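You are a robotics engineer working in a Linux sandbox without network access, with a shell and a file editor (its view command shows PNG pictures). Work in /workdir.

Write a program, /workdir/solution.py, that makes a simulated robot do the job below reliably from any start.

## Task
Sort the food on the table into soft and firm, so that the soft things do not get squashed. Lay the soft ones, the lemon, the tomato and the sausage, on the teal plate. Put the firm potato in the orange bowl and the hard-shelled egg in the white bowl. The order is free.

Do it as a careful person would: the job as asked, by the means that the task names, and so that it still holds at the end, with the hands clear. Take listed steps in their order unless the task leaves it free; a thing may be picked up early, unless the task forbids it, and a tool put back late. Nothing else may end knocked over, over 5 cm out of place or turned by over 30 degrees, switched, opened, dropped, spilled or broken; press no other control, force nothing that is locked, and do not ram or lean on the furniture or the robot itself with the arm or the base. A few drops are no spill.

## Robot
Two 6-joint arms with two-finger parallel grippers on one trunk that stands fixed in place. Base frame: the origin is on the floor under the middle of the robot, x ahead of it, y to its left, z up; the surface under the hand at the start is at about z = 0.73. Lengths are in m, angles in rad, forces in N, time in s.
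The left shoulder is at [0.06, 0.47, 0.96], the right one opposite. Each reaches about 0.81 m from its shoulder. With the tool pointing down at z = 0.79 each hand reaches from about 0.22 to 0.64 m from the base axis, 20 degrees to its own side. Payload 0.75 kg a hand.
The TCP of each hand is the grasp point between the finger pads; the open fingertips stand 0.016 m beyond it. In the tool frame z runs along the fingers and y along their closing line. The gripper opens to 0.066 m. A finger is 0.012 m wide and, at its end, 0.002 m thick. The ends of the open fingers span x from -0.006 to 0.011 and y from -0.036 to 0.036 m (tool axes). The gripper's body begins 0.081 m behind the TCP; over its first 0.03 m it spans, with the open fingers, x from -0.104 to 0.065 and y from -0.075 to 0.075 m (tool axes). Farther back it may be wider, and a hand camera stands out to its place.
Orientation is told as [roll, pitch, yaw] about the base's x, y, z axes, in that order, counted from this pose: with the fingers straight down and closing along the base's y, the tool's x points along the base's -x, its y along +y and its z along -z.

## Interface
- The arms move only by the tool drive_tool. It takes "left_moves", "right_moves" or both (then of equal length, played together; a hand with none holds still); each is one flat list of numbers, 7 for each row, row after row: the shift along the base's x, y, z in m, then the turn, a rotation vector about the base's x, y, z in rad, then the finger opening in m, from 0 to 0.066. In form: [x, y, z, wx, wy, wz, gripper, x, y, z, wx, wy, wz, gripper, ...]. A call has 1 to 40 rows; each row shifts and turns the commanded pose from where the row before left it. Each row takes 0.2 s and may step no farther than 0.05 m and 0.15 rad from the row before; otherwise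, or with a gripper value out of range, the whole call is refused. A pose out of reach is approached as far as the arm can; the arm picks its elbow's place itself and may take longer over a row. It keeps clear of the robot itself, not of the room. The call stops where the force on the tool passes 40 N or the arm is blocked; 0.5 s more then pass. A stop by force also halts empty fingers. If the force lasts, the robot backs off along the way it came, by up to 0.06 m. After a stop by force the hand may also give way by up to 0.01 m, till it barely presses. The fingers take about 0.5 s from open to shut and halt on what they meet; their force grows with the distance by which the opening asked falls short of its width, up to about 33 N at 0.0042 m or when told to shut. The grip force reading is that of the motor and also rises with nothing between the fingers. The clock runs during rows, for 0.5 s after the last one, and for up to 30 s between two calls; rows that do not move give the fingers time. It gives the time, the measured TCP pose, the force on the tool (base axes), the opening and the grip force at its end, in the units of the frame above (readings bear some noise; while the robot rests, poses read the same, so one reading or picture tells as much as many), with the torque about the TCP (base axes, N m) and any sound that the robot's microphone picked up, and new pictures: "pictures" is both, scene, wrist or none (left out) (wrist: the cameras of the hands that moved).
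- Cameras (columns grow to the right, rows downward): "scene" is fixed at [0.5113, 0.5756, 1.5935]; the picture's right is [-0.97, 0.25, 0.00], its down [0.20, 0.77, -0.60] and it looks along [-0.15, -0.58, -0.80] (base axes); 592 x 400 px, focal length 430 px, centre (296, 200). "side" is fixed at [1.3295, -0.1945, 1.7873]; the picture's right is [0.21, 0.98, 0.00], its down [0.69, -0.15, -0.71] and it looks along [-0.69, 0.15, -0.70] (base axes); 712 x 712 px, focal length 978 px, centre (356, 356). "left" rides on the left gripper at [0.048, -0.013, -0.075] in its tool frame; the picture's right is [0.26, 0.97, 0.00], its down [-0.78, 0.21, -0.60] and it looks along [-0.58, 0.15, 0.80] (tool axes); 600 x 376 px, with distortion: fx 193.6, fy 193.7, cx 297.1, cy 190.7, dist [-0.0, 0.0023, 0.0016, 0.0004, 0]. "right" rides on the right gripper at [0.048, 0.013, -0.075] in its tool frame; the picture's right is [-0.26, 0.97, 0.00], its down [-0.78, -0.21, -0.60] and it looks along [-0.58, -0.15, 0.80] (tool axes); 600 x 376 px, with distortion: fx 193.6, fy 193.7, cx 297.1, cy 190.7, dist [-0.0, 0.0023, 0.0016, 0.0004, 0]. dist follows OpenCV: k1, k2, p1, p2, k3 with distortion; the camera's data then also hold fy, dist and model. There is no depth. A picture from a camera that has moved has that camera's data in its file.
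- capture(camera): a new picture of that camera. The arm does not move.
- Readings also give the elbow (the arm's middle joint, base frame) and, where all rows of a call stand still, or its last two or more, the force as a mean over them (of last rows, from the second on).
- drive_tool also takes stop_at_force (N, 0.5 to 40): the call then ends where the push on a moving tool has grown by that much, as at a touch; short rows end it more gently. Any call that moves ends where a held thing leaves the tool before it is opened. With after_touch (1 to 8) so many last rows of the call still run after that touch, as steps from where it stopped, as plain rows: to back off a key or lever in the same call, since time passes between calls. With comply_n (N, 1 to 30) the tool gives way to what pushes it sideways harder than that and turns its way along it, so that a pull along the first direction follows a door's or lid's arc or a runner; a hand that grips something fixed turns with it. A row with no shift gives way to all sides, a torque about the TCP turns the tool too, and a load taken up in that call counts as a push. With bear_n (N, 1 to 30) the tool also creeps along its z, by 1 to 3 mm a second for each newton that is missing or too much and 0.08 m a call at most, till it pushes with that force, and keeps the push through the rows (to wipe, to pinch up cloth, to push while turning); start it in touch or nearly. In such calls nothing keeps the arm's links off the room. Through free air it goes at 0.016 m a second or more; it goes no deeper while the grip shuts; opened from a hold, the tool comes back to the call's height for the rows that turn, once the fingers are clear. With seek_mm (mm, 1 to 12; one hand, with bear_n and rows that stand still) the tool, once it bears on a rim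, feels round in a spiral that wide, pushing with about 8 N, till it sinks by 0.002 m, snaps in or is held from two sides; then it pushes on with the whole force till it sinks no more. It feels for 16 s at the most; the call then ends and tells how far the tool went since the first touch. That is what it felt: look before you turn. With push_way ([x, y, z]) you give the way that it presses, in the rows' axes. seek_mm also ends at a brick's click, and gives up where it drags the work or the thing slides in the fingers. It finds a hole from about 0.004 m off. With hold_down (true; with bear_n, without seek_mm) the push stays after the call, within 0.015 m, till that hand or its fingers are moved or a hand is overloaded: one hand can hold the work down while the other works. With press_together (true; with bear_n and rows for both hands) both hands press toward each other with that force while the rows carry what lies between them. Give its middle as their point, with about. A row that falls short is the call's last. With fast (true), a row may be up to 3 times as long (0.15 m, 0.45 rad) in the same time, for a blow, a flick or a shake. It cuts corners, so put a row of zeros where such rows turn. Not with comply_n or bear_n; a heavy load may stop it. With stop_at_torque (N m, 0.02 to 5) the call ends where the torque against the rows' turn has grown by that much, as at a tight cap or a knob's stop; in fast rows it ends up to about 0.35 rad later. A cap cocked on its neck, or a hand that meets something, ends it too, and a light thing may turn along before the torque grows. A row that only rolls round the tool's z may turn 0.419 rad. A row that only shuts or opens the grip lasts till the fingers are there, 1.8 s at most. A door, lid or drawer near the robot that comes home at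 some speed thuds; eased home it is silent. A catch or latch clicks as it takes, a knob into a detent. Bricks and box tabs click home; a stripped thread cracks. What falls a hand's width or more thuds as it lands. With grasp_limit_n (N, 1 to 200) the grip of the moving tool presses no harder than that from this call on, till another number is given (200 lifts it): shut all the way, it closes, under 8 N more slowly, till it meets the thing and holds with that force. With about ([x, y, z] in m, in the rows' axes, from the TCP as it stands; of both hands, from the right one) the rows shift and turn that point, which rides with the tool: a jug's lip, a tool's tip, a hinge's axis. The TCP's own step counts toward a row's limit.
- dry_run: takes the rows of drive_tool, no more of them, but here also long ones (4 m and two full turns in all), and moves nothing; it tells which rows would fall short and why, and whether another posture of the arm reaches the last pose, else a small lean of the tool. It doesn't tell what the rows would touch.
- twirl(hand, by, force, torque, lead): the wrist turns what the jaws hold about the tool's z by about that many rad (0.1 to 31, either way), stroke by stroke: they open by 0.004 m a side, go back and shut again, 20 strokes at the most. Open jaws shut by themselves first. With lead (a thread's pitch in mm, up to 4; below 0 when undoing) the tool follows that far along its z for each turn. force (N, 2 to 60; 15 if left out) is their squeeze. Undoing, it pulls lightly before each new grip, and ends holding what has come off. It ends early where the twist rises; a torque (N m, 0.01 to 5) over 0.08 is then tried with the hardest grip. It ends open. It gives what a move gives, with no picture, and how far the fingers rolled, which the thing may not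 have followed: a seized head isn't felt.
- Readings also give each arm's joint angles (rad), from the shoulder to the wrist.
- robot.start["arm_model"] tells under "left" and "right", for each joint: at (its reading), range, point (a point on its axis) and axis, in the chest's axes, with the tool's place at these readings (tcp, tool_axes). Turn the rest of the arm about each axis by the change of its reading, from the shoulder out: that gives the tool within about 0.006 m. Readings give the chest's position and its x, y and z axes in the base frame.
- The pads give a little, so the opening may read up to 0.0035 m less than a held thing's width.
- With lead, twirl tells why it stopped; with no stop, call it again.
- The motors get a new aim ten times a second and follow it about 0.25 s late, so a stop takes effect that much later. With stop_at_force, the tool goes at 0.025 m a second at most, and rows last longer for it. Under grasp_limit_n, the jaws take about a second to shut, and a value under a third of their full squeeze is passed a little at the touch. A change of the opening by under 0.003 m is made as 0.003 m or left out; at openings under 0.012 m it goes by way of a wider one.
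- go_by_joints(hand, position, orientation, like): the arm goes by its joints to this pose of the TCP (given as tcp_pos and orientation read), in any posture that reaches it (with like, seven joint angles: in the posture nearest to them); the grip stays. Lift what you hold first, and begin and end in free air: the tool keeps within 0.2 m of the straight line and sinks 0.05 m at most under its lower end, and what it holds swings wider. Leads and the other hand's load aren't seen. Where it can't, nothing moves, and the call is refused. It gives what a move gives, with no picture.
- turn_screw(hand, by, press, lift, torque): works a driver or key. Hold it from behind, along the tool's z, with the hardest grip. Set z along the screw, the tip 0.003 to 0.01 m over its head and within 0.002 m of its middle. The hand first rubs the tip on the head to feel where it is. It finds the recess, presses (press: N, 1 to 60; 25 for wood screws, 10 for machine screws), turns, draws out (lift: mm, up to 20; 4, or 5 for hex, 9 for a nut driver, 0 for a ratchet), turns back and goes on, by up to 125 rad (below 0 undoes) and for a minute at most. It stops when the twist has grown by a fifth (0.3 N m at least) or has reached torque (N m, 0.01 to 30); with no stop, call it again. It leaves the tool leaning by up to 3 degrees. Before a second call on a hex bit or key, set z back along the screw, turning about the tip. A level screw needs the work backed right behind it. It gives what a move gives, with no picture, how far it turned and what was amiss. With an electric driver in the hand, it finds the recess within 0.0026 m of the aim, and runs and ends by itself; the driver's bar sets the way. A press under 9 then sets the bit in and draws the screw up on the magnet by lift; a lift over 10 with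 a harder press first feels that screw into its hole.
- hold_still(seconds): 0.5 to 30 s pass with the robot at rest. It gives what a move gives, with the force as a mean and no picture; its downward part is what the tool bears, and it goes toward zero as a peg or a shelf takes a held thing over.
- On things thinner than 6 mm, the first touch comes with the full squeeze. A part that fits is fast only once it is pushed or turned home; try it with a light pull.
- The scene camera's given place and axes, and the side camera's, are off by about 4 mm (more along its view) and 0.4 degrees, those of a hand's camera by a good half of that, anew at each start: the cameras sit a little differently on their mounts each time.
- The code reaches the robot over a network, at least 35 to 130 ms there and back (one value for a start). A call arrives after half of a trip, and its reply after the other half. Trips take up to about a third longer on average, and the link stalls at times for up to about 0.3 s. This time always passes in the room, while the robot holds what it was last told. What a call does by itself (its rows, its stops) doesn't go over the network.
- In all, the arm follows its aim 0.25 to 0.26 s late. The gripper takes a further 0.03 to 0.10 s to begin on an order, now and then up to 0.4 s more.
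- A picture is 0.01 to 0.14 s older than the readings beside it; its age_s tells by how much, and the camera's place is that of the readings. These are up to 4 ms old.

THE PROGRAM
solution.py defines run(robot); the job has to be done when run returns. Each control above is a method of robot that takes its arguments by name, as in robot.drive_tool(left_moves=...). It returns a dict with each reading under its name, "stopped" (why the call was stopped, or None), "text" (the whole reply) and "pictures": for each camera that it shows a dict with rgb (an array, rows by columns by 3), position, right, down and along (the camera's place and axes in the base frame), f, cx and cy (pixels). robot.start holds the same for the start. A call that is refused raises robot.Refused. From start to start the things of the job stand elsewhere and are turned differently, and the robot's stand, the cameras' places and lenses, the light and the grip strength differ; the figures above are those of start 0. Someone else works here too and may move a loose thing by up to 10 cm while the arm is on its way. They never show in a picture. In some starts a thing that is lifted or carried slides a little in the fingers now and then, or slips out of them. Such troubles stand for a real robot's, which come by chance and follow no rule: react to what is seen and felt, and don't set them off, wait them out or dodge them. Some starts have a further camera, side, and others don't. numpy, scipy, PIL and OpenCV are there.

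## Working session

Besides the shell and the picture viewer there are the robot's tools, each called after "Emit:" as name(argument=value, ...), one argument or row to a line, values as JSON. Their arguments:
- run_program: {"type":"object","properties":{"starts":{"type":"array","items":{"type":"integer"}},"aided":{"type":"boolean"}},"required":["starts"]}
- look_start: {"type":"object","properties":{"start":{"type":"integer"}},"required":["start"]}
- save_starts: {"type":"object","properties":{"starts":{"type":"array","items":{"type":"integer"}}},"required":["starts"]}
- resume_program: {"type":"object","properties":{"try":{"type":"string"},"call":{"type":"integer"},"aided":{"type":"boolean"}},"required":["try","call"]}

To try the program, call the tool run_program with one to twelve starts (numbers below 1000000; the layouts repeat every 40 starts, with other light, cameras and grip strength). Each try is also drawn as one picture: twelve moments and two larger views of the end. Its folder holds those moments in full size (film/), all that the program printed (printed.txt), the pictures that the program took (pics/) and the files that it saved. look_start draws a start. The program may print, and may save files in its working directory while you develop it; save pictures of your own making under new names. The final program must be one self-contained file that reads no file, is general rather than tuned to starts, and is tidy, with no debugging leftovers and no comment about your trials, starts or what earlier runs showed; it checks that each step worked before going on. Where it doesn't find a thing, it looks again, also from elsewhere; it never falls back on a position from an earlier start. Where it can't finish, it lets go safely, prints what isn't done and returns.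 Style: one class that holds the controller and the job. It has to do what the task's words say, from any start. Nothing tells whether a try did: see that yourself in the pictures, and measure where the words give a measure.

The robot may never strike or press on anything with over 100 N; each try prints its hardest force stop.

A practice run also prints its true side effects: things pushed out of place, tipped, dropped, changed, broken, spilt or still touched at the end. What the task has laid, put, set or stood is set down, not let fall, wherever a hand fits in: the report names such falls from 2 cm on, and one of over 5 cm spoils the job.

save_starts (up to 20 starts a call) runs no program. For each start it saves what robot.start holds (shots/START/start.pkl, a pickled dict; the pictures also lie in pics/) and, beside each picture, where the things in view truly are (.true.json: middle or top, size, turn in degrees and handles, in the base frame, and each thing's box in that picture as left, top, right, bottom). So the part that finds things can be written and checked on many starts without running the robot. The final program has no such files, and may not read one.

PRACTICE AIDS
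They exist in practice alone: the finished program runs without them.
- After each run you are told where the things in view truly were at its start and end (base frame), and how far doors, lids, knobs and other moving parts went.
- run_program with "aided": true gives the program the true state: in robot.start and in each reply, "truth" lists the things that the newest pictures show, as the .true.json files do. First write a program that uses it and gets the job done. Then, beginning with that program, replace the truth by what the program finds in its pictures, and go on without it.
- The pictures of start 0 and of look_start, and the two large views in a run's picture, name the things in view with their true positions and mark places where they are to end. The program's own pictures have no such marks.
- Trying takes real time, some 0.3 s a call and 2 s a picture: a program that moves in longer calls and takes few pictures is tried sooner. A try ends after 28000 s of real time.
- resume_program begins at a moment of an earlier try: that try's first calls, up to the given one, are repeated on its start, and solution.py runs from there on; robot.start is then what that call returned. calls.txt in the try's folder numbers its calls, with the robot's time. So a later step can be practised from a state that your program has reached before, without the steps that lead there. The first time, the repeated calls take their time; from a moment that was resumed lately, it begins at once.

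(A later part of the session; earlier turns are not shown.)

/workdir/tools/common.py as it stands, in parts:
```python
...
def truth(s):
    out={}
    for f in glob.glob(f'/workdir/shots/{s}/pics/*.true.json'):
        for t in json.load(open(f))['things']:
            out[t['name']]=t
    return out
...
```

```bash
cd /workdir; sed -n 640,1000p dev/core.py; cat dev/dev_tail.py; cat tools/ed.py tools/brief.sh tools/show.py tools/zoom.py
```

```text
    def hover(self, hand, name, aim, spare=None):
        """Brings the hand's camera over the thing and finds it and its neighbours anew; aim gives the tool for it."""
        for _ in range(4):
            thing, tool = self.things[name], aim()
            if tool is None:
                self.refuted[name].append(thing.centre)
                raise Setback(f'the {hand} hand does not reach the {name}')
            self.rise(hand)
            self.move(hand, thing.centre - .14 * tool[:, 2], tool, within=.015)
            view = self.look(hand)
            seen = self.recognise(view, name, thing.centre, .13)
            if seen is None:
                self.refuted[name].append(thing.centre)
                raise Setback(f'the {name} is not where it was seen')
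            self.things[name] = seen
            self.unsure.discard(name)
            if name in JOB:
                self.cover(view.free, view, self.silhouette(view, seen))
            for other, known in self.things.items():
                if other not in (name, spare) and self.apart(known, seen) < .12 + KINDS[other].half[0]:
                    self.things[other] = self.recognise(view, other, known.centre, .04) or known
            again = aim()
            if again is not None and self.apart(seen, thing) < .03 and np.linalg.norm(self.between(tool, again)) < .5:
                return
        raise Setback(f'the {name} is seen at a new place each time')

    def sight(self, hand, thing, skew, sightings, height):
        """Takes one more picture of a thing under the hand, and fits it and the hand's skew to all of them."""
        view = self.skewed(self.look(hand), skew)
        seen, score = self.spot(view, thing.name, thing.centre, .02)
        if score > .1:
            thing.centre = seen.centre
        thing, skew = self.refine(view, thing, skew, sightings, height)
        agreement = self.agreement(sightings[-1], thing, skew)
        self.note('  sight', thing.name, 'score %.2f agree %.2f' % (score, agreement), 'skew', np.degrees(skew), 'size %.3f' % thing.size, (thing.centre - view.tcp) @ view.tool * 1000)
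        if agreement < .5:
            raise Setback(f'the {thing.name} was lost from sight')
        self.things[thing.name] = thing
        return thing, skew

    def visit(self, hand, name):
        """Measures a vessel, and the hand's skew over it, while the hand is still empty."""
        self.hover(hand, name, lambda: self.facing(hand, self.things[name].centre))
        vessel, skew, sightings = self.things[name], np.zeros(3), []
        tool = self.facing(hand, vessel.centre)
        middle = vessel.centre + (KINDS[name].half[0] - .06) * tool[:, 0]
        for above in (.16, .09):
            self.move(hand, middle - above * tool[:, 2], tool, within=.01, pace=.015)
            vessel, skew = self.sight(hand, vessel, skew, sightings, TABLE + KINDS[name].height)
        self.learn(hand, skew)
        self.note('visit', name, vessel.centre * 1000, 'skew', np.degrees(self.skew[hand]))

    # ------------------------------------------------------------------ taking

    def plan_grasp(self, hand, name):
        """The cheapest way for this hand to take the thing; its tool is None if there is none."""
        thing, (long, short, _) = self.things[name], KINDS[name].half
        bearing, plans = self.bearing(hand, thing.centre), [Record(tool=None, room=-1, cost=np.inf)]
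        under = [vessel for vessel in VESSELS if self.lies_in(thing, vessel)]
        for twist in np.arange(24) * np.pi / 12:
            yaw = self.wrap(self.heading(thing) + twist, bearing)
            width = 2 * np.hypot(short * np.cos(twist), long * np.sin(twist))
            tool = self.leaning(hand, thing.centre, yaw, .14)
            if tool is None or abs(yaw - bearing) > 2.3 or width > (.058 if name == 'egg' else 2 * short + .0005):
                continue
            opening = min(OPEN, width + .018)
            points = thing.centre + self.hand_points(opening) @ tool.T
            deepest = max(.003, (self.ground(thing.centre) + .004 - points[:, 2].min()) / -tool[2, 2])
            back = max(deepest, JOB[name].back)
            room = self.room(points - back * tool[:, 2], [name] + under)
            cost = (100 * max(.01 - room, 0) + .1 * abs(yaw - bearing) + 15 * (width - 2 * short) + 30 * back
                    + np.hypot(*tool[:2, 2]) + 2 * abs(tool[2, 1]))
            plans.append(Record(tool=tool, opening=opening, back=back, deepest=deepest, room=room, cost=cost))
        return min(plans, key=lambda plan: plan.cost)

    def approach(self, hand, name, plan):
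        """Feeds the fingers down by sight till they stand just over the thing's flanks."""
        if self.opening[hand] != plan.opening:
            self.set_fingers(hand, plan.opening)
        thing, skew, sightings = self.things[name], np.zeros(3), []
        tool, goal, planned = plan.tool, thing.centre, self.heading(thing)
        height = self.ground(goal) + KINDS[name].height
        slack = max((plan.opening - 2 * KINDS[name].half[1]) / 4, .0008)
        for stage, above in enumerate((.13, .085, .055) + (.036,) * 5):
            self.move(hand, goal - above * tool[:, 2], tool @ self.turn(-skew), pace=.012,
                      within=.005 if stage < 2 else .002)
            thing, skew = self.sight(hand, thing, skew, sightings, height)
            if stage < 3 and name != 'tomato':
                tool = self.turn((self.heading(thing) - planned) * UP) @ plan.tool
            goal = thing.centre + tool[:, 1] * self.off_middle(sightings[-1], thing, skew, tool[:, 1])
            miss = (goal - self.pose(hand)[0]) @ tool
            if stage >= 3 and abs(miss[1]) < slack and abs(miss[0]) < .004:
                break
        self.learn(hand, skew)
        return goal, tool

    def shut(self, hand, name):
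        """Shuts the fingers gently; under a very light squeeze they may need more time or a little more force."""
        for factor in (1, 1, 1.5):
            self.set_fingers(hand, 0, grasp_limit_n=JOB[name].squeeze * factor)
            if self.width(hand) < min(2 * KINDS[name].half[1] + .002, OPEN - .001) or self.now[hand + '_grip_force'] > 3:
                break
        self.note('shut', name, self.width(hand) * 1000, self.now[hand + '_grip_force'])

    def take(self, hand, name):
        """Shuts the fingers on the thing and tells how it sits in them."""
        plan = self.plan_grasp(hand, name)
        self.note('take', name, hand, 'tilt %.0f room %.1f back %.1f' % (np.degrees(np.arccos(-plan.tool[2, 2] * .99999)), plan.room * 1000, plan.back * 1000))
        goal, tool = self.approach(hand, name, plan)
        back = plan.back
        for regrips in range(3, -1, -1):
            grip = goal - back * tool[:, 2]
            self.move(hand, grip, tool, within=.002, pace=.006, tries=2)
            self.note('down', name, (grip - self.pose(hand)[0]) @ tool * 1000, self.now[hand + '_wrist_force'])
            if (grip - self.pose(hand)[0]) @ tool[:, 2] > .008:
                raise Setback(f'the fingers did not get down round the {name}')
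            self.shut(hand, name)
            # The tomato all but fills the gripper, so the tips take it just above its widest part.
            short = .0595 - self.width(hand)
            if name != 'tomato' or short < 0 or back <= plan.deepest or not regrips:
                break
            self.let_go(hand, plan.opening)
            back = max(back - min(.002 + short, .006), plan.deepest)
        if self.width(hand) < 1.1 * KINDS[name].half[1]:
            raise Setback(f'the {name} is not between the fingers')
        thing, (point, tool) = self.things[name], self.pose(hand)
        held = Record(name=name, centre=(thing.centre - point) @ tool * [1, 0, 1], axes=tool.T @ thing.axes,
                      bend=thing.bend, size=thing.size, width=self.width(hand))
        held.offset = held.centre - self.seat(self.look(hand), held)
        return held

    # ------------------------------------------------------------------ setting down

    def holds(self, hand, held):
        return self.opening[hand] == 0 and self.width(hand) > .55 * held.width

    def check_hold(self, hand, held):
        if not self.holds(hand, held):
            raise Setback(f'the {held.name} slipped out of the fingers')

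    def carried(self, held, point, tool):
        return Record(name=held.name, centre=point + tool @ held.centre, axes=tool @ held.axes, bend=held.bend, size=1.)

    def seat(self, view, held):
        """Where the picture shows the middle of the held thing, in the tool's frame."""
        thing, sightings = self.carried(held, view.tcp, view.tool), []
        for _ in range(2):
            sightings.clear()
            thing, skew = self.refine(view, thing, np.zeros(3), sightings, None)
        self.note('seat', held.name, held.centre * 1000, (thing.centre - view.tcp) @ view.tool * 1000, 'agree %.2f' % self.agreement(sightings[0], thing, skew))
        self.skewed(view, np.zeros(3))
        return (thing.centre - view.tcp) @ view.tool

    def load_points(self, held):
        """Points on the held thing, in the tool's frame."""
        ball = self.unit(np.stack(np.meshgrid(*[np.arange(-3., 4)] * 3), -1).reshape(-1, 3))
        return held.centre + self.skin(held, ball)

    def free_spots(self, hand, name, vessel):
        """Where the thing might be set down, and the best such place; without a vessel, on the table."""
        if vessel is None:
            grid = self.places(name, (.2, -.4), (.6, .4), .025).reshape(-1, 3)
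            inside = Delaunay(self.on_table, qhull_options='QJ').find_simplex(grid[:, :2]) >= 0 if len(self.on_table) > 3 else []
            return [*grid[inside], self.things[name].centre], np.array([.36, 0, 0])
        middle, reach = self.things[vessel].centre, .066 if vessel == 'plate' else 0
        grid = self.places(name, middle[:2] - reach, middle[:2] + reach + .001, .011).reshape(-1, 3)
        wish = middle + self.turn(self.bearing(hand, middle) * UP) @ (*JOB[name].spot, 0)
        return grid[np.linalg.norm((grid - middle)[:, :2], axis=-1) < reach + .002], wish

    def plan_release(self, hand, held, vessel):
        """The cheapest pose that leaves the held thing just over a free spot."""
        name, plans = held.name, []
        opening = min(OPEN, held.width + .016)
        food = self.load_points(held)
        load = np.concatenate([food, self.hand_points(opening)])
        spots, wish = self.free_spots(hand, name, vessel)
        for spot in spots:
            bearing = self.bearing(hand, spot)
            for swing in np.arange(-6, 7) * np.pi / 12:
                tool = self.leaning(hand, spot, bearing + swing, .1)
                if tool is None:
                    continue
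                point = spot - tool @ held.centre
                points = point + load @ tool.T
                lift = (self.ground(points) - points[:, 2]).max() + .004
                room = self.room(points + lift * UP, (name, vessel))
                cost = 100 * max(.012 - room, 0) + 60 * lift + .1 * abs(swing) + 20 * np.linalg.norm((spot - wish)[:2])
                if vessel is None:
                    cost += 500 * max(.02 - room, 0)
                else:
                    out = np.linalg.norm((points[:len(food)] - self.things[vessel].centre)[:, :2], axis=-1).max()
                    cost += 100 * max(out + .015 - KINDS[vessel].half[0], 0)
                plans.append(Record(point=point + lift * UP, tool=tool, opening=opening, lift=lift, room=room, cost=cost))
        if not plans:
            raise Setback(f'the {hand} hand does not reach a place for the {name}')
        return min(plans, key=lambda plan: plan.cost)

    def carry(self, hand, held, plan):
        """Carries the held thing to over its place, no higher than the things on the way ask for."""
        load = np.concatenate([self.load_points(held), self.hand_points(held.width)])
        route = self.route(hand, plan.point, plan.tool, .012)
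        swept = np.concatenate([point * [1, 1, 0] + load @ tool.T for point, tool in route])
        droop = .02 if held.name == 'sausage' else 0
        height = TABLE + .025 - swept[:, 2].min()
        while height < TABLE + .2 and self.room(swept + height * UP, [held.name]) < .018:
            height += .004
        height = max(height + droop, plan.point[2] + .015)
        start, tool = self.pose(hand)
        self.note('carry', held.name, 'bottom %.0f' % ((height + swept[:, 2].min() - TABLE) * 1000))
        if start[2] < height - .005:
            self.move(hand, np.r_[start[:2], height], tool, within=.006, pace=.01)
            self.check_hold(hand, held)
        self.move(hand, np.r_[plan.point[:2], height], plan.tool, within=.005, pace=.02, leg=.07)
        self.check_hold(hand, held)

    def inspect(self, hand, held, vessel):
        """Sees how the thing now sits in the fingers; tells whether its vessel still stands where it was."""
        view = self.look(hand)
        if held.name != 'sausage':
            held.centre = (self.seat(view, held) + held.offset) * [1, 0, 1]
        if vessel is None:
            return True
        self.cover(view.free, view, self.silhouette(view, self.carried(held, view.tcp, view.tool)))
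        known = self.things[vessel]
        seen, margin = self.recognise(view, vessel, known.centre, .13), .015
        if seen is None:
            (seen, score), margin = self.search(self.overview(), vessel), .03
            self.note('fixed', vessel, 'score %.2f' % score, (seen.centre - known.centre) * 1000)
            if score < .15:
                raise Setback(f'the {vessel} is not seen')
        if self.apart(seen, known) < margin:
            return True
        self.note('VESSEL MOVED', vessel, (seen.centre - known.centre) * 1000)
        self.things[vessel] = seen
        return False

    def set_down(self, hand, held, vessel):
        """Lowers the held thing into the vessel, or without one onto the table, and lets go."""
        for _ in range(4):
            self.carry(hand, held, self.plan_release(hand, held, vessel))
            if self.inspect(hand, held, vessel):
                break
        else:
            raise Setback(f'the {vessel} is seen at a new place each time')
        plan = self.plan_release(hand, held, vessel)
        self.note('release', held.name, plan.point * 1000, 'tilt %.0f lift %.1f room %.1f' % (np.degrees(np.arccos(-plan.tool[2, 2] * .99999)), plan.lift * 1000, plan.room * 1000))
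        self.carry(hand, held, plan)
        self.move(hand, plan.point + .012 * UP, plan.tool, pace=.008, tries=1)
        self.move(hand, plan.point, plan.tool, within=.003, pace=.004, tries=2)
        self.note('at', (plan.point - self.pose(hand)[0]) * 1000, self.width(hand) * 1000, self.now[hand + '_wrist_force'])
        self.check_hold(hand, held)
        self.let_go(hand, plan.opening)
        point, tool = self.pose(hand)
        self.things[held.name] = self.carried(held, point, tool)
        self.move(hand, point - .04 * tool[:, 2], tool, pace=.008, tries=1)
        self.rise(hand)
        self.set_fingers(hand, OPEN)

    def deliver(self, hand, held, vessel):
        """Sets the thing down in the vessel or, where that fails, back on the table."""
        for target in (vessel, vessel, vessel, None, None):
            try:
                return self.set_down(hand, held, target)
            except Setback as setback:
                if not self.holds(hand, held):
                    raise
                print(f'Trying again with the {held.name}: {setback}')
                self.note('RETRY', setback)
        raise Setback(f'the {held.name} could not be set down')

    def confirm(self, hand, name):
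        """Checks by sight that the thing lies in its vessel."""
        vessel = JOB[name].vessel
        seen, score = self.spot(self.look(hand), name, self.things[vessel].centre, KINDS[vessel].half[0] - .022)
        self.note('confirm', name, 'score %.2f' % score, (seen.centre - self.things[name].centre) * 1000)
        if score < .12:
            raise Setback(f'the {name} is not seen in the {vessel}')
        self.things[name] = self.placed[name] = seen

    # ------------------------------------------------------------------ the job

    def pending(self):
        return [name for name in JOB
                if self.things[name] is not self.placed.get(name) or not self.lies_in(self.things[name], JOB[name].vessel)]

    def best_hand(self, name):
        """The hand that takes the thing most easily; one that also reaches its vessel comes first."""
        def cost(hand):
            tool = self.facing(hand, self.things[JOB[name].vessel].centre)
            return self.plan_grasp(hand, name).cost + (5 if tool is None else 2 * np.hypot(*tool[:2, 2]))
        return min(HANDS, key=cost)

    def transfer(self, name):
        """Brings one thing to its vessel, or to where the other hand can take it over."""
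        vessel = JOB[name].vessel
        for doubtful in (vessel, name):
            if doubtful in self.unsure:
                self.seek(doubtful)
        hand = self.best_hand(name)
        direct = self.facing(hand, self.things[vessel].centre) is not None
        if direct:
            self.visit(hand, vessel)
        skew = self.skew[hand]
        self.hover(hand, name, lambda: self.plan_grasp(hand, name).tool, spare=vessel)
        if self.lies_in(self.things[name], vessel):
            self.placed[name] = self.things[name]
            return
        self.placed.pop(name, None)
        held = self.take(hand, name)
        self.skew[hand] = skew
        self.deliver(hand, held, vessel if direct else None)
        if self.lies_in(self.things[name], vessel):
            self.confirm(hand, name)

    def withdraw(self):
        """Lets go and brings both hands clear of the table."""
        for hand in HANDS:
            for _ in range(3):
                try:
                    if self.opening[hand] == 0:
                        self.let_go(hand, min(OPEN, self.width(hand) + .03))
                    self.park(hand)
                    if self.opening[hand] != OPEN:
                        self.set_fingers(hand, OPEN)
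                    break
                except Setback as setback:
                    print(f'Withdrawing the {hand} hand: {setback}')

    def work(self):
        self.withdraw()
        for hand in HANDS:
            self.calibrate(hand)
        while True:
            self.survey()
            names = [name for name in self.pending() if self.attempts[name] < ATTEMPTS]
            if not names:
                break
            name = min(names, key=lambda name: (self.attempts[name] // 2,
                                                self.plan_grasp(self.best_hand(name), name).room < .003))
            self.attempts[name] += 1
            try:
                self.transfer(name)
            except Setback as setback:
                print(f'Starting anew with the {name}: {setback}')
                self.note('SETBACK', name, setback)
            self.withdraw()
        for name in self.pending():
            print(f'Not done: the {name} is not known to lie in the {JOB[name].vessel}.')


def run(robot):
    Sorter(robot).work()

import pickle, traceback, time
np.set_printoptions(precision=1,suppress=True,linewidth=200)
class Dev(Sorter):
    log=[]
    def note(self,*a):
        with open('notes.txt','a') as f: print('%.0f'%self.now['t'],*a,file=f)
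    def make_view(self,camera,picture):
        self.log.append((camera,dict(self.now,pictures={camera:picture}),self.skew.get(camera),self.mount.get(camera),dict(self.things)))
        return super().make_view(camera,picture)
    def drive(self,hand,rows,**o):
        try: super().drive(hand,rows,**o)
        finally:
            with open('moves.txt','a') as f: print('%.1f'%self.now['t'],hand,len(rows),np.array(self.now[hand+'_tcp_pos'])*1000,np.degrees(self.now[hand+'_orientation']),self.now[hand+'_wrist_force'],'%.1f'%(self.width(hand)*1000),self.now[hand+'_grip_force'],self.now['stopped'] or '',[l for l in self.now['text'].split('\n') if 'sound' in l or 'hear' in l],file=f)
def run(robot):
    x=Dev(robot)
    try: x.work()
    finally: pickle.dump(x.log,open('log.pkl','wb'))
class Ed:
    def __init__(s,p='/workdir/dev/core.py'): s.p=p; s.c=open(p).read()
    def sub(s,a,b):
        assert s.c.count(a)==1,(s.c.count(a),a)
        s.c=s.c.replace(a,b)
    def between(s,a,b,new):
        assert s.c.count(a)==1,(s.c.count(a),a)
        i=s.c.index(a); j=s.c.index(b,i) if b else len(s.c)
        s.c=s.c[:i]+new+s.c[j:]
    def save(s): open(s.p,'w').write(s.c)
#!/bin/bash
for d in /workdir/runs/$1*; do echo "== $(basename $d)"; grep -E "SETBACK|RETRY|STUCK|MOVED|seek|fixed" $d/notes.txt | cut -c1-170
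awk '/shut/{printf "%s %.1f/%.1f; ",substr($3,1,3),$4,$5} /confirm/{printf "ok %s | ",$5} END{print ""}' $d/notes.txt; done
import sys; sys.path.insert(0,'/workdir/tools')
from common import *
# show.py run t0-t1,t0-t1 cols [scale]
L=pickle.load(open(glob.glob(f'/workdir/runs/{sys.argv[1]}*/log.pkl')[0],'rb')); ims=[];lab=[]
spans=[[float(x) for x in s.split('-')] for s in sys.argv[2].split(',')]; k=float(sys.argv[4]) if len(sys.argv)>4 else .7
for c,r,*_ in L:
    if any(a<=r['t']<=b for a,b in spans) and c in r['pictures']:
        im=r['pictures'][c]['rgb']; kk=k*600/im.shape[1] if im.shape[0]<500 else k*376/im.shape[0]
        ims.append(cv2.resize(im,None,fx=kk,fy=kk,interpolation=cv2.INTER_AREA)); lab.append('%s %.0f'%(c,r['t']))
sheet(ims,int(sys.argv[3]),'/workdir/view/a.png',lab)
import sys; sys.path.insert(0,'/workdir/tools')
from mkset import *
# zoom.py name run:t,t,t ...
name=sys.argv[1]; ims=[];lab=[]
for a in sys.argv[2:]:
    run,ts=a.split(':'); L=pickle.load(open(glob.glob(f'/workdir/runs/{run}*/log.pkl')[0],'rb')); X=Sorter(Record(start=load(0)))
    for t in ts.split(','):
        i=min((i for i in range(len(L)) if L[i][0] in HANDS),key=lambda i:abs(L[i][1]['t']-float(t))); c,r,sk,mo,th=L[i]
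        X.now=r; X.skew[c]=sk; X.mount[c]=mo; v=X.make_view(c,r['pictures'][c]); T=L[min(i+1,len(L)-1)][4][name]
        px=X.project(v,T.centre); s=v.focal[0]/((T.centre-v.eye)@v.axes[2])*KINDS[name].half[0]*2.8
        ims.append(cv2.resize(cv2.getRectSubPix(r['pictures'][c]['rgb'],(int(s),int(s)),tuple(px.tolist())),(380,380),interpolation=cv2.INTER_CUBIC)); lab.append(f'{run} {r["t"]:.0f}')
sheet(ims,4,'/workdir/view/a.png',lab)
```

```bash
cd /workdir; cat runs/021_start5/notes.txt | cut -c1-170 | head -150; cat tools/common.py tools/mkset.py; ls runs/021_start5
```

```text
8 survey plate [610.9  84.  749. ] score 0.70
8 survey orange bowl [ 623.  -114.5  786. ] score 0.66
8 survey white bowl [ 581.6 -278.1  786. ] score 0.88
8 survey tomato [431.6 -24.4 758. ] score 0.61
8 survey lemon [300.8  28.  758.5] score 0.65
8 survey potato [ 405.7 -190.1  757. ] score 0.63
8 survey sausage [336.1 153.9 742. ] score 0.66
8 survey egg [ 328.8 -232.   751. ] score 0.58
18   sees white bowl score 0.90 agree 1.00 moved [-2.1 -1.7  0.1]
18   sees orange bowl score 0.54 agree 0.92 moved [  0.3 -11.9   0.1]
21   sight white bowl score 0.89 agree 1.00 skew [-0.2  0.   0. ] size 1.000 [ -5.7  -0.6 159.6]
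24   sight white bowl score 0.79 agree 0.98 skew [-0.3  0.   0. ] size 1.000 [-9.8  1.  87.6]
24 visit white bowl [ 579.7 -279.9  786.1] skew [0.3 0.  0. ]
28   sees egg score 0.50 agree 0.86 moved [-5.9 -4.1  0.1]
28   sees potato score 0.76 agree 0.96 moved [-10.2  -5.5   0.1]
28 take egg right tilt 0 room 34.7 back 6.0
32   sight egg score 0.52 agree 0.87 skew [-0.1  0.3 -0. ] size 1.019 [ -1.3   0.2 129.7]
35   sight egg score 0.57 agree 0.87 skew [-0.1 -0.6 -0. ] size 1.022 [-4.4  1.7 83.2]
38   sight egg score 0.64 agree 0.87 skew [-0.2 -0.6 -0. ] size 1.023 [-1.3  1.3 53.8]
41   sight egg score 0.62 agree 0.88 skew [-0.2 -0.6 -0. ] size 1.023 [ 0.2  0.9 34.7]
43 down egg [ 1.4 -0.1  0.9] [2.2, 1.8, 5.0]
45 shut egg 43.5 7.9
46 seat egg [0.7 0.  6.2] [1.4 1.1 4.1] agree 0.93
46 carry egg bottom 77
56 seat egg [0.7 0.  6.2] [-0.4  0.7  5.5] agree 0.90
56   sees white bowl score 0.84 agree 0.99 moved [ 1.2  0.7 -0.1]
56 release egg [ 578.5 -280.3  767.6] tilt 1 lift 5.0 room 28.2
56 carry egg bottom 77
64 at [-1.9 -0.9 -0.3] 42.6 [-5.0, -1.3, -6.4]
70 confirm egg score 0.84 [-3.3 -7.9 -6.5]
76 survey plate [610.9  84.  749. ] score 0.70
76 survey orange bowl [ 623.  -114.5  786. ] score 0.66
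76 survey white bowl [ 581.9 -278.   786. ] score 0.75
76 survey tomato [431.6 -24.4 758. ] score 0.61
76 survey lemon [300.9  28.  758.5] score 0.66
76 survey potato [ 405.6 -190.1  757. ] score 0.63
76 survey sausage [336.1 154.  742. ] score 0.65
76 survey egg [ 579.1 -288.   755.1] score 0.46
86   sees orange bowl score 0.66 agree 0.98 moved [-0.5 -5.7 -0.3]
86   sees plate score 0.68 agree 0.91 moved [-6.4 -7.2 -0. ]
86   sees white bowl score 0.51 agree 0.99 moved [ 0.5 -1.9 -0. ]
88   sight orange bowl score 0.65 agree 0.94 skew [ 0.9  0.1 -0. ] size 0.999 [-10.7   1.2 154.2]
91   sight orange bowl score 0.65 agree 0.93 skew [ 0.4 -1.1 -0. ] size 0.999 [-10.7   2.4  93.2]
91 visit orange bowl [ 625.7 -116.   784.9] skew [-0.  -1.1 -0.2]
97   sees potato score 0.63 agree 0.87 moved [-4.1 -2.6  0.1]
97 take potato right tilt 0 room 60.1 back 8.0
99   sight potato score 0.74 agree 0.88 skew [0.  0.4 0. ] size 1.016 [ -2.9   1.3 133. ]
101   sight potato score 0.71 agree 0.87 skew [0.6 0.6 0. ] size 1.017 [ 2.1  1.8 82.7]
105   sight potato score 0.72 agree 0.87 skew [0.2 0.6 0. ] size 1.018 [ 0.2 -0.4 55.7]
109   sight potato score 0.52 agree 0.81 skew [0.3 0.5 0. ] size 1.018 [-1.4  1.3 33.9]
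111   sight potato score 0.61 agree 0.83 skew [0.3 0.5 0. ] size 1.018 [-1.1  1.1 35.8]
114   sight potato score 0.54 agree 0.83 skew [0.2 0.5 0. ] size 1.018 [ 0.  -2.1 36.8]
116   sight potato score 0.65 agree 0.83 skew [0.2 0.5 0. ] size 1.018 [ 0.7 -0.2 35.9]
119 down potato [-1.8  2.2 -2. ] [-12.8, -9.8, 4.3]
120 shut potato 63.4 15.7
121 seat potato [-1.5  0.   6.1] [-0.8 -0.4  4.5] agree 0.89
121 carry potato bottom 73
132 seat potato [-1.5  0.   6.1] [-2.1  0.4  4.7] agree 0.96
132   sees orange bowl score 0.70 agree 1.00 moved [-0.5 -0.7  1. ]
132 release potato [ 620.8 -118.2  777. ] tilt 29 lift 11.8 room 16.1
132 carry potato bottom 73
139 at [1.6 0.  1.8] 63.4 [-23.4, -14.6, 5.3]
146 confirm potato score 0.44 [  6.6  -0.4 -10.2]
152 survey plate [608.9  82.2 749. ] score 0.71
152 survey orange bowl [ 623.4 -118.3  786. ] score 0.60
152 survey white bowl [ 581.9 -278.   786. ] score 0.75
152 survey tomato [431.7 -24.3 758. ] score 0.61
152 survey lemon [300.9  28.  758.5] score 0.66
152 survey potato [ 635.2 -112.4  761.5] score 0.42
152 survey sausage [338.1 154.  742. ] score 0.65
152 survey egg [ 579.2 -288.   755.1] score 0.47
161   sees plate score 0.50 agree 0.90 moved [ -6.2 -12.2   0.7]
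165   sight plate score 0.30 agree 0.95 skew [ 2.5  3.3 -0. ] size 1.000 [-55.3  -8.4 159.3]
167   sight plate score 0.00 agree 0.39 skew [3.  3.4 0. ] size 1.000 [-51.6 -13.   89.3]
167 SETBACK sausage the plate was lost from sight
174 survey plate [664.1  88.1 749. ] score 0.73
174 survey orange bowl [ 623.5 -118.3  786. ] score 0.59
174 survey white bowl [ 581.8 -278.1  786. ] score 0.75
174 survey tomato [431.7 -24.3 758. ] score 0.61
174 survey lemon [300.9  28.  758.5] score 0.66
174 survey potato [ 635.3 -112.4  761.5] score 0.42
174 survey sausage [338.2 153.9 742. ] score 0.66
174 survey egg [ 580.6 -288.   755.1] score 0.47
185   sees plate score 0.21 agree 0.69 moved [ 14.4 -11.8   0.1]
187   sight plate score 0.00 agree 0.49 skew [ 4.3  0.  -0.1] size 1.000 [-57.4 -17.9 166.4]
187 SETBACK sausage the plate was lost from sight
193 survey plate [664.1  88.1 749. ] score 0.73
193 survey orange bowl [ 623.5 -118.3  786. ] score 0.59
193 survey white bowl [ 581.8 -278.1  786. ] score 0.75
193 survey tomato [431.6 -24.4 758. ] score 0.61
193 survey lemon [300.8  28.  758.5] score 0.66
193 survey potato [ 635.3 -112.4  761.5] score 0.42
193 survey sausage [335.5 156.  742. ] score 0.50
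193 survey egg [ 579.  -288.   755.1] score 0.45
201   sees plate score 0.22 agree 0.86 moved [-15.6 -19.5   1.5]
204   sight plate score 0.00 agree 0.79 skew [ 1.3 -0.3 -0. ] size 1.001 [-58.7   2.  170. ]
206   sight plate score 0.00 agree 0.81 skew [ 1.9 -0.4 -0.1] size 1.001 [-60.1   0.6  99.8]
206 visit plate [658.9  61.5 750.2] skew [-1.4 -0.4 -1.3]
213   sees tomato score 0.60 agree 0.97 moved [ -2.1 -10.9   0.2]
213   not lemon score 0.00
213 take tomato left tilt 17 room 52.8 back 24.0
215   sight tomato score 0.58 agree 0.89 skew [-0.2  0.4  0. ] size 1.003 [  0.2   0.6 129.8]
218   sight tomato score 0.61 agree 0.96 skew [ 1.2  2.2 -0. ] size 1.013 [ 4.7 -4.4 83.9]
222   sight tomato score 0.66 agree 0.90 skew [ 3.   2.8 -0. ] size 1.011 [ 3.2 -4.6 53.1]
224   sight tomato score 0.60 agree 0.94 skew [ 3.8  2.7 -0. ] size 1.013 [ 1.2 -2.1 35.8]
225 down tomato [ 0.2 -0.8  1. ] [-12.4, 20.4, 4.4]
226 shut tomato 61.1 2.8
227 seat tomato [ 2.3  0.  24.9] [ 1.8 -0.5 23. ] agree 0.96
227 carry tomato bottom 37
236 seat tomato [ 2.3  0.  24.9] [ 1.6  0.1 23.7] agree 0.98
236   sees plate score 0.16 agree 0.74 moved [51.5 10.  -1.1]
236 fixed plate score 0.49 [ 4.2 27.3 -1.2]
236 release tomato [632.   29.7 785.7] tilt 56 lift 7.0 room 37.2
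236 carry tomato bottom 41
241 at [ 0.9 -0.7 -2.3] 61.1 [-12.7, 18.3, 10.4]
248 confirm tomato score 0.63 [ 21.5 -37.   -2.3]
253 survey plate [664.1  88.1 749. ] score 0.61
253 survey orange bowl [ 623.4 -118.3  786. ] score 0.59
253 survey white bowl [ 581.8 -278.1  786. ] score 0.74
253 survey tomato [666.1  26.1 764. ] score 0.55
253 survey lemon [296.   28.  758.5] score 0.36
253 survey potato [ 635.3 -112.3  761.6] score 0.43
253 survey sausage [331.3 155.9 742. ] score 0.35
253 survey egg [ 578.9 -288.   755.1] score 0.45
259   sees plate score 0.24 agree 0.59 moved [-57.3   1.4   0.4]
259 SETBACK lemon the plate is not where it was seen
266 survey plate [670.4 107.6 749. ] score 0.27
266 survey orange bowl [ 623.4 -118.3  786. ] score 0.59
266 survey white bowl [ 581.9 -278.   786. ] score 0.75
266 survey tomato [667.7  25.5 767.4] score 0.59
266 survey lemon [300.7  28.  758.5] score 0.66
266 survey potato [ 635.3 -112.4  761.6] score 0.43
266 survey sausage [336.2 153.9 742. ] score 0.64
266 survey egg [ 579.  -288.   755.1] score 0.46
275   sees plate score 0.31 agree 0.56 moved [-60.1 -18.2   0.2]
275 SETBACK lemon the plate is not where it was seen
283 survey plate [674.4 124.  749. ] score 0.21
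283 survey orange bowl [ 623.5 -118.3  786. ] score 0.59
283 survey white bowl [ 581.9 -278.   786. ] score 0.75
283 survey tomato [670.   23.8 772.8] score 0.62
283 survey lemon [300.8  28.  758.5] score 0.66
283 survey potato [ 635.2 -112.4  761.5] score 0.43
283 survey sausage [336. 154. 742.] score 0.65
283 survey egg [ 580.7 -288.   755.1] score 0.47
292   sees plate score 0.36 agree 0.57 moved [-61.5 -33.5   0.3]
292   not tomato score 0.06
297   sees plate score 0.20 agree 0.40 moved [13.1 -4.9  0. ]
297 SETBACK tomato the plate is not where it was seen
303 survey plate [676. 124. 749.] score 0.21
303 survey orange bowl [ 623.4 -118.3  786. ] score 0.59
import pickle, json, numpy as np, cv2, glob, os
def load(s): return pickle.load(open(f'/workdir/shots/{s}/start.pkl','rb'))
def truth(s):
    out={}
    for f in glob.glob(f'/workdir/shots/{s}/pics/*.true.json'):
        for t in json.load(open(f))['things']:
            out[t['name']]=t
    return out
def sheet(ims,cols,path,labels=None):
    h=max(i.shape[0] for i in ims); w=max(i.shape[1] for i in ims)
    rows=(len(ims)+cols-1)//cols
    S=np.zeros((rows*h,cols*w,3),np.uint8)
    for k,i in enumerate(ims):
        i=np.ascontiguousarray(i).copy()
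        if labels: cv2.putText(i,str(labels[k]),(4,16),0,0.55,(255,255,0),2)
        S[k//cols*h:k//cols*h+i.shape[0],k%cols*w:k%cols*w+i.shape[1]]=i
    cv2.imwrite(path,S[...,::-1])
# labelled views: (tag, camera, picture, reply, {name: fitted thing})
import sys; sys.path.insert(0,'/workdir/tools'); sys.path.insert(0,'/workdir/dev')
from common import *; from core import *
TN={'plate':'teal melamine plate','orange bowl':'orange melamine bowl','white bowl':'white melamine bowl'}
def axis(t):
    if 'corners' not in t: return np.radians(t['yaw'])+(np.pi/2 if t['name']=='egg' else 0)
    c=np.array(t['corners']); d=max([c[2]-c[0],c[3]-c[1]],key=np.linalg.norm); return np.arctan2(d[1],d[0])
def true_things(X,T):
    out={}
    for n in KINDS:
        t=T.get(TN.get(n,n))
        if t:
            c=np.array(t['centre'])
            if n in VESSELS: c[2]=TABLE+KINDS[n].height
            out[n]=X.lying(n,c,axis(t))
    return out
def views(kind):
    X=Sorter(Record(start=None))
    if 'fixed' in kind:
        for s in list(range(20))+list(range(40,60))+list(range(80,100)):
            d=load(s); T=true_things(X,truth(s))
            for cam in('scene','side'): yield X,f'{s}',cam,d,T,None
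    if 'wrist' in kind:
        DL=pickle.load(open('/workdir/tools/dl.pkl','rb'))
        for f in sorted(glob.glob('/workdir/runs/007_*/log.pkl')+glob.glob('/workdir/runs/010_*/log.pkl')):
            L=pickle.load(open(f,'rb')); s=int(f.split('start')[1].split('/')[0]); T=true_things(X,truth(s))
            for t,h,r in L[2:]:
                X.now=r; X.mount[h]=DL[s,h]; yield X,f'{s}',h,r,T,{v:k for k,v in TN.items()}.get(t,t)
calls.txt
film
film.png
log.pkl
moves.txt
notes.txt
pics
printed.txt
solution.py
```

```bash
cd /workdir; grep -n -B22 -A8 "RETRY" runs/021_start3/notes.txt | cut -c1-170; grep -n -B12 -A6 -i "left the" runs/021_start3/moves.txt | cut -c1-260; grep -n -B12 -A6 -i "left the" runs/021_start7/moves.txt | cut -c1-260
```

```text
91-222 survey white bowl [554.4 -29.6 786. ] score 0.67
92-222 survey tomato [290.3 138.3 758. ] score 0.61
93-222 survey lemon [469.3 358.7 758.5] score 0.51
94-222 survey potato [658.4 140.  761. ] score 0.39
95-222 survey sausage [632.  394.5 747.3] score 0.41
96-222 survey egg [564.  -24.  755.1] score 0.40
97-232   sees plate score 0.62 agree 0.98 moved [0.7 1.4 0.3]
98-232   sees sausage score 0.70 agree 0.98 moved [ 0.8 -1.4 -0.3]
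99-235   sight plate score 0.56 agree 1.00 skew [-0.2  0.1  0. ] size 1.001 [-53.5  -0.9 156.7]
100-238   sight plate score 0.30 agree 1.00 skew [-0.1  0.1  0. ] size 1.001 [-52.5  -1.4  90. ]
101-238 visit plate [687.1 385.1 749.1] skew [-0.1  0.2 -0. ]
102-246   sees tomato score 0.60 agree 1.00 moved [-4.1 -1.1 -0. ]
103-246 take tomato left tilt 0 room 100.0 back 24.0
104-248   sight tomato score 0.58 agree 1.00 skew [0.2 0.  0. ] size 0.997 [ -4.9   0.6 130.1]
105-250   sight tomato score 0.63 agree 1.00 skew [0.2 0.3 0. ] size 0.999 [-4.3  0.3 82.2]
106-255   sight tomato score 0.62 agree 0.90 skew [0.4 0.4 0. ] size 0.996 [ 0.6  0.6 55. ]
107-259   sight tomato score 0.61 agree 0.95 skew [0.3 0.5 0. ] size 0.995 [ 2.2  0.4 37. ]
108-261   sight tomato score 0.63 agree 0.96 skew [0.2 0.5 0. ] size 0.995 [-1.  -0.3 36.2]
109-262 down tomato [1.1 0.3 0.2] [-1.8, -0.2, 4.5]
110-263 shut tomato 62.6 2.4
111-264 seat tomato [ 1.2 -0.  23.6] [ 0.7 -0.2 24.6] agree 0.95
112-264 carry tomato bottom 37
113:274 RETRY stopped in row 5 (left hand): the held thing left the tool; the commanded pose is now the measured one
114-274 carry tomato bottom 37
115-281 SETBACK tomato the tomato slipped out of the fingers
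116-293 survey plate [686.1 384.1 749. ] score 0.58
117-293 survey orange bowl [654.6 140.  786. ] score 0.52
118-293 survey white bowl [554.4 -29.6 786. ] score 0.67
119-293 survey tomato [466.3 250.3 758. ] score 0.55
120-293 survey lemon [469.5 358.5 758.5] score 0.50
121-293 survey potato [660.5 142.2 761. ] score 0.39
175-257.0 left 2 [285.6 138.5 791.8] [  0.6  -0.4 -53.5] [-6.8, 10.3, 2.7] 65.8 0.2  []
176-258.0 left 2 [286.  136.2 794.4] [  0.3  -0.7 -53.8] [0.8, 0.5, -9.2] 65.8 0.1  []
177-258.8 left 1 [286.1 136.  794.7] [  0.3  -0.8 -53.8] [1.1, -0.9, -7.7] 65.8 0.1  []
178-259.9 left 2 [285.  138.7 793.6] [  0.5  -0.6 -53.6] [7.5, -12.0, -5.5] 65.8 0.0  []
179-260.7 left 1 [284.9 138.9 793.8] [  0.5  -0.6 -53.6] [6.1, -10.6, -5.4] 65.8 0.1  []
180-262.2 left 4 [286.4 137.1 781.8] [  0.5  -1.  -53.7] [-1.8, -0.2, 4.5] 65.8 0.0  []
181-263.4 left 2 [286.5 137.2 781.3] [  0.5  -1.  -53.7] [-5.0, 3.9, 4.8] 62.6 2.4  []
182-264.2 left 1 [286.5 137.2 781.3] [  0.5  -1.  -53.7] [-4.7, 3.5, 5.7] 62.6 2.4  []
183-266.4 left 5 [286.3 138.  819.1] [  0.3  -0.7 -53.7] [-0.6, 1.2, -10.0] 62.4 1.7  []
184-268.0 left 5 [341.5 168.  816.4] [  2.1  -2.8 -48. ] [-8.0, 8.9, 2.9] 62.4 2.3  []
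185-269.6 left 5 [400.9 196.4 817.5] [  3.6  -6.2 -42.1] [-9.1, 7.6, 2.4] 62.4 2.2  []
186-271.2 left 5 [459.3 227.  816. ] [  4.4  -9.7 -36.4] [-11.5, 7.0, 2.4] 62.4 2.4  []
187:273.7 left 5 [515.1 252.  815.5] [  4.3 -13.5 -30.2] [-1.9, 2.0, -0.1] 37.6 0.1 stopped in row 5 (left hand): the held thing left the tool; the commanded pose is now the measured one []
188-275.9 left 5 [571.5 282.  811.2] [  3.4 -16.7 -24. ] [-9.6, 3.5, 3.9] 4.4 0.1  []
189-277.5 left 5 [628.9 311.1 811.9] [  2.3 -20.3 -18.1] [-19.2, 5.3, 2.8] 0.0 14.6  []
190-279.1 left 5 [689.6 343.2 812.6] [  0.  -23.7 -10.9] [-23.5, 4.8, 1.2] 0.0 13.5  []
191-280.1 left 2 [689.8 343.2 812.6] [ -0.1 -23.6 -10.7] [-6.5, 0.1, -5.0] 0.0 13.8  []
192-281.1 left 2 [687.9 342.7 812.2] [  0.  -24.1 -11.4] [27.4, -6.0, -4.8] 0.0 13.8  []
193-282.3 left 2 [687.6 343.1 813.7] [  0.  -24.1 -11.5] [15.0, -4.1, -5.5] 30.0 0.0  []
166-242.1 left 1 [398.  -37.8 875.4] [  2.9 -33.7 -60.9] [-8.9, 13.5, 2.8] 66.0 0.1  []
167-243.5 left 3 [389.2 -46.3 869.4] [  1.5 -32.4 -59.6] [-9.9, 17.3, 0.9] 66.0 0.0  []
168-244.3 left 1 [389.2 -46.5 869.3] [  1.5 -32.4 -59.6] [-8.7, 15.1, 1.3] 66.0 0.0  []
169-246.0 left 5 [399.1 -66.4 829.5] [  1.6 -33.  -59. ] [-9.8, 15.3, 3.5] 66.0 0.1  []
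170-246.8 left 1 [399.3 -67.3 829.8] [  1.3 -33.1 -58.8] [-8.8, 14.7, 4.8] 66.0 0.0  []
171-248.3 left 4 [407.7 -79.5 803.2] [  1.6 -33.5 -59. ] [-10.3, 15.7, 4.7] 66.0 0.0  []
172-249.1 left 1 [408.  -79.8 803.3] [  1.6 -33.5 -59. ] [-10.0, 14.4, 4.4] 66.0 0.1  []
173-250.5 left 3 [413.8 -86.1 788. ] [  2.3 -33.4 -59.4] [-12.1, 19.5, 3.6] 66.0 0.0  []
174-251.3 left 1 [414.  -86.4 788.1] [  2.3 -33.4 -59.4] [-11.0, 18.3, 4.1] 66.0 0.0  []
175-252.9 left 4 [416.9 -92.  777.5] [  1.8 -33.5 -59.2] [-10.7, 16.3, 3.8] 66.0 0.0  []
176-254.4 left 2 [416.7 -92.1 777.4] [  1.5 -33.4 -59.1] [-12.2, 18.6, 3.5] 60.3 2.2  []
177-255.2 left 1 [416.8 -92.1 777.4] [  1.5 -33.4 -59.1] [-12.0, 17.7, 4.7] 60.3 2.3  []
178:258.1 left 8 [418.4 -92.2 816.3] [  1.6 -33.  -59.2] [0.6, 0.6, 0.0] 37.8 0.0 stopped in row 6 (left hand): the held thing left the tool; the commanded pose is now the measured one []
179-260.0 left 4 [417.3 -92.4 833.5] [  1.4 -32.7 -59.4] [1.5, -0.7, -8.7] 10.2 0.0  []
180-261.0 left 2 [418.3 -92.6 840.3] [  1.4 -32.8 -59. ] [0.6, 0.5, -7.7] 0.0 11.0  []
181-262.2 left 2 [418.5 -92.9 842.8] [  1.3 -32.8 -59. ] [0.0, 1.0, -8.1] 30.0 0.3  []
182-263.7 left 4 [410.2 -78.6 871.7] [  1.6 -33.1 -59.2] [11.4, -18.1, -5.1] 30.0 0.1  []
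183-265.3 left 5 [361.9  12.  931.6] [  0.  -25.3 -55.3] [8.9, -15.7, -2.4] 30.0 0.1  []
184-266.9 left 5 [302.6 113.2 981.1] [ -1.2 -16.6 -51.7] [7.8, -11.9, -0.2] 30.0 0.0  []
```

```bash
cd /workdir; python3 -c "
import sys; sys.path.insert(0,'tools')
from common import *
for s in list(range(8))+[40,41,80]:
    t=truth(s)['tomato']; print(s,{k:v for k,v in t.items() if k not in('box','name')})
"; tools/brief.sh 021 | grep -v seek | cut -c1-220; tools/brief.sh 017; python3 tools/show.py 021_start7 249-259,285-320 4 .6
```

```text
0 {'centre': [0.375, -0.079, 0.756], 'corners': [[0.381, -0.111, 0.76], [0.407, -0.073, 0.756], [0.367, -0.047, 0.757], [0.344, -0.087, 0.754]], 'top_z': 0.782}
1 {'centre': [0.3, 0.041, 0.756], 'corners': [[0.287, 0.011, 0.757], [0.33, 0.029, 0.754], [0.315, 0.07, 0.76], [0.269, 0.051, 0.752]], 'top_z': 0.782}
2 {'centre': [0.438, 0.107, 0.756], 'corners': [[0.423, 0.078, 0.756], [0.467, 0.092, 0.761], [0.451, 0.137, 0.754], [0.409, 0.122, 0.76]], 'top_z': 0.782}
3 {'centre': [0.288, 0.141, 0.756], 'corners': [[0.285, 0.109, 0.755], [0.321, 0.139, 0.755], [0.291, 0.175, 0.75], [0.255, 0.142, 0.761]], 'top_z': 0.782}
4 {'centre': [0.301, 0.009, 0.756], 'corners': [[0.287, -0.021, 0.757], [0.33, -0.005, 0.754], [0.318, 0.037, 0.76], [0.273, 0.025, 0.756]], 'top_z': 0.782}
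5 {'centre': [0.429, -0.023, 0.756], 'corners': [[0.438, -0.054, 0.754], [0.461, -0.016, 0.76], [0.417, 0.007, 0.752], [0.397, -0.032, 0.757]], 'top_z': 0.782}
6 {'centre': [0.428, 0.081, 0.756], 'corners': [[0.416, 0.05, 0.76], [0.46, 0.074, 0.752], [0.437, 0.112, 0.757], [0.397, 0.09, 0.754]], 'top_z': 0.782}
7 {'centre': [0.429, -0.102, 0.756], 'corners': [[0.412, -0.129, 0.756], [0.457, -0.12, 0.761], [0.445, -0.074, 0.754], [0.402, -0.084, 0.76]], 'top_z': 0.782}
40 {'centre': [0.375, -0.079, 0.756], 'corners': [[0.381, -0.111, 0.76], [0.407, -0.073, 0.756], [0.367, -0.047, 0.757], [0.344, -0.087, 0.754]], 'top_z': 0.782}
41 {'centre': [0.3, 0.041, 0.756], 'corners': [[0.287, 0.011, 0.757], [0.33, 0.028, 0.754], [0.315, 0.07, 0.76], [0.269, 0.051, 0.752]], 'top_z': 0.782}
80 {'centre': [0.375, -0.079, 0.756], 'corners': [[0.381, -0.111, 0.76], [0.407, -0.073, 0.756], [0.367, -0.047, 0.757], [0.344, -0.087, 0.754]], 'top_z': 0.782}
== 021_start2
egg 40.8/6.5; ok 0.61 | pot 63.9/18.0; ok 0.52 | sau 18.0/1.6; ok 0.61 | tom 60.3/2.5; ok 0.57 | lem 55.8/3.2; ok 0.58 | 
== 021_start3
274 RETRY stopped in row 5 (left hand): the held thing left the tool; the commanded pose is now the measured one
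281 SETBACK tomato the tomato slipped out of the fingers
egg 47.2/6.0; ok 0.69 | pot 64.2/16.3; ok 0.39 | sau 17.8/1.6; ok 0.65 | tom 62.6/2.4; tom 61.2/2.9; ok 0.59 | lem 55.6/4.6; ok 0.75 | 
== 021_start4
egg 42.7/8.3; ok 0.83 | pot 62.5/15.4; ok 0.62 | sau 18.0/1.7; ok 0.66 | tom 60.2/3.3; ok 0.63 | lem 55.9/4.0; ok 0.76 | 
== 021_start5
167 SETBACK sausage the plate was lost from sight
187 SETBACK sausage the plate was lost from sight
236 fixed plate score 0.49 [ 4.2 27.3 -1.2]
259 SETBACK lemon the plate is not where it was seen
275 SETBACK lemon the plate is not where it was seen
297 SETBACK tomato the plate is not where it was seen
316 SETBACK sausage the plate is not where it was seen
336 SETBACK sausage the plate is not where it was seen
354 SETBACK lemon the plate is not where it was seen
373 SETBACK lemon the plate is not where it was seen
388 SETBACK tomato the plate is not where it was seen
442 SETBACK tomato the plate is not where it was seen
496 SETBACK sausage the plate is not where it was seen
551 SETBACK sausage the plate is not where it was seen
609 SETBACK lemon the plate is not where it was seen
660 SETBACK lemon the plate is not where it was seen
715 SETBACK tomato the plate is not where it was seen
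727 SETBACK tomato stopped in row 5 (left hand): the arm was blocked; the commanded pose is now the measured one
776 SETBACK sausage the plate is not where it was seen
835 SETBACK lemon the plate is not where it was seen
egg 43.5/7.9; ok 0.84 | pot 63.4/15.7; ok 0.44 | tom 61.1/2.8; ok 0.63 | 
== 021_start6
102 SETBACK potato the orange bowl was lost from sight
301 STUCK 0.0635 5
egg 42.5/5.0; ok 0.76 | pot 63.5/16.0; ok 0.44 | sau 20.5/0.6; ok 0.56 | tom 63.5/2.1; ok 0.54 | lem 55.5/3.6; ok 0.59 | 
== 021_start7
258 RETRY stopped in row 6 (left hand): the held thing left the tool; the commanded pose is now the measured one
261 SETBACK tomato the tomato slipped out of the fingers
egg 41.7/6.4; ok 0.55 | pot 63.9/16.7; ok 0.49 | sau 18.3/1.7; ok 0.58 | tom 60.3/2.2; tom 59.1/4.5; tom 60.9/3.4; ok 0.66 | lem 55.5/2.5; ok 0.73 | 
== 017_start0
egg 52.3/6.8; ok 0.84 | pot 63.6/15.3; ok 0.41 | sau 18.9/1.4; ok 0.67 | tom 60.6/4.4; ok 0.62 | lem 54.6/5.2; ok 0.58 | 
== 017_start1
egg 41.6/6.6; ok 0.81 | pot 63.5/18.0; ok 0.34 | sau 20.5/0.9; ok 0.65 | tom 62.1/3.9; ok 0.62 | lem 55.7/2.7; ok 0.64 | 
```

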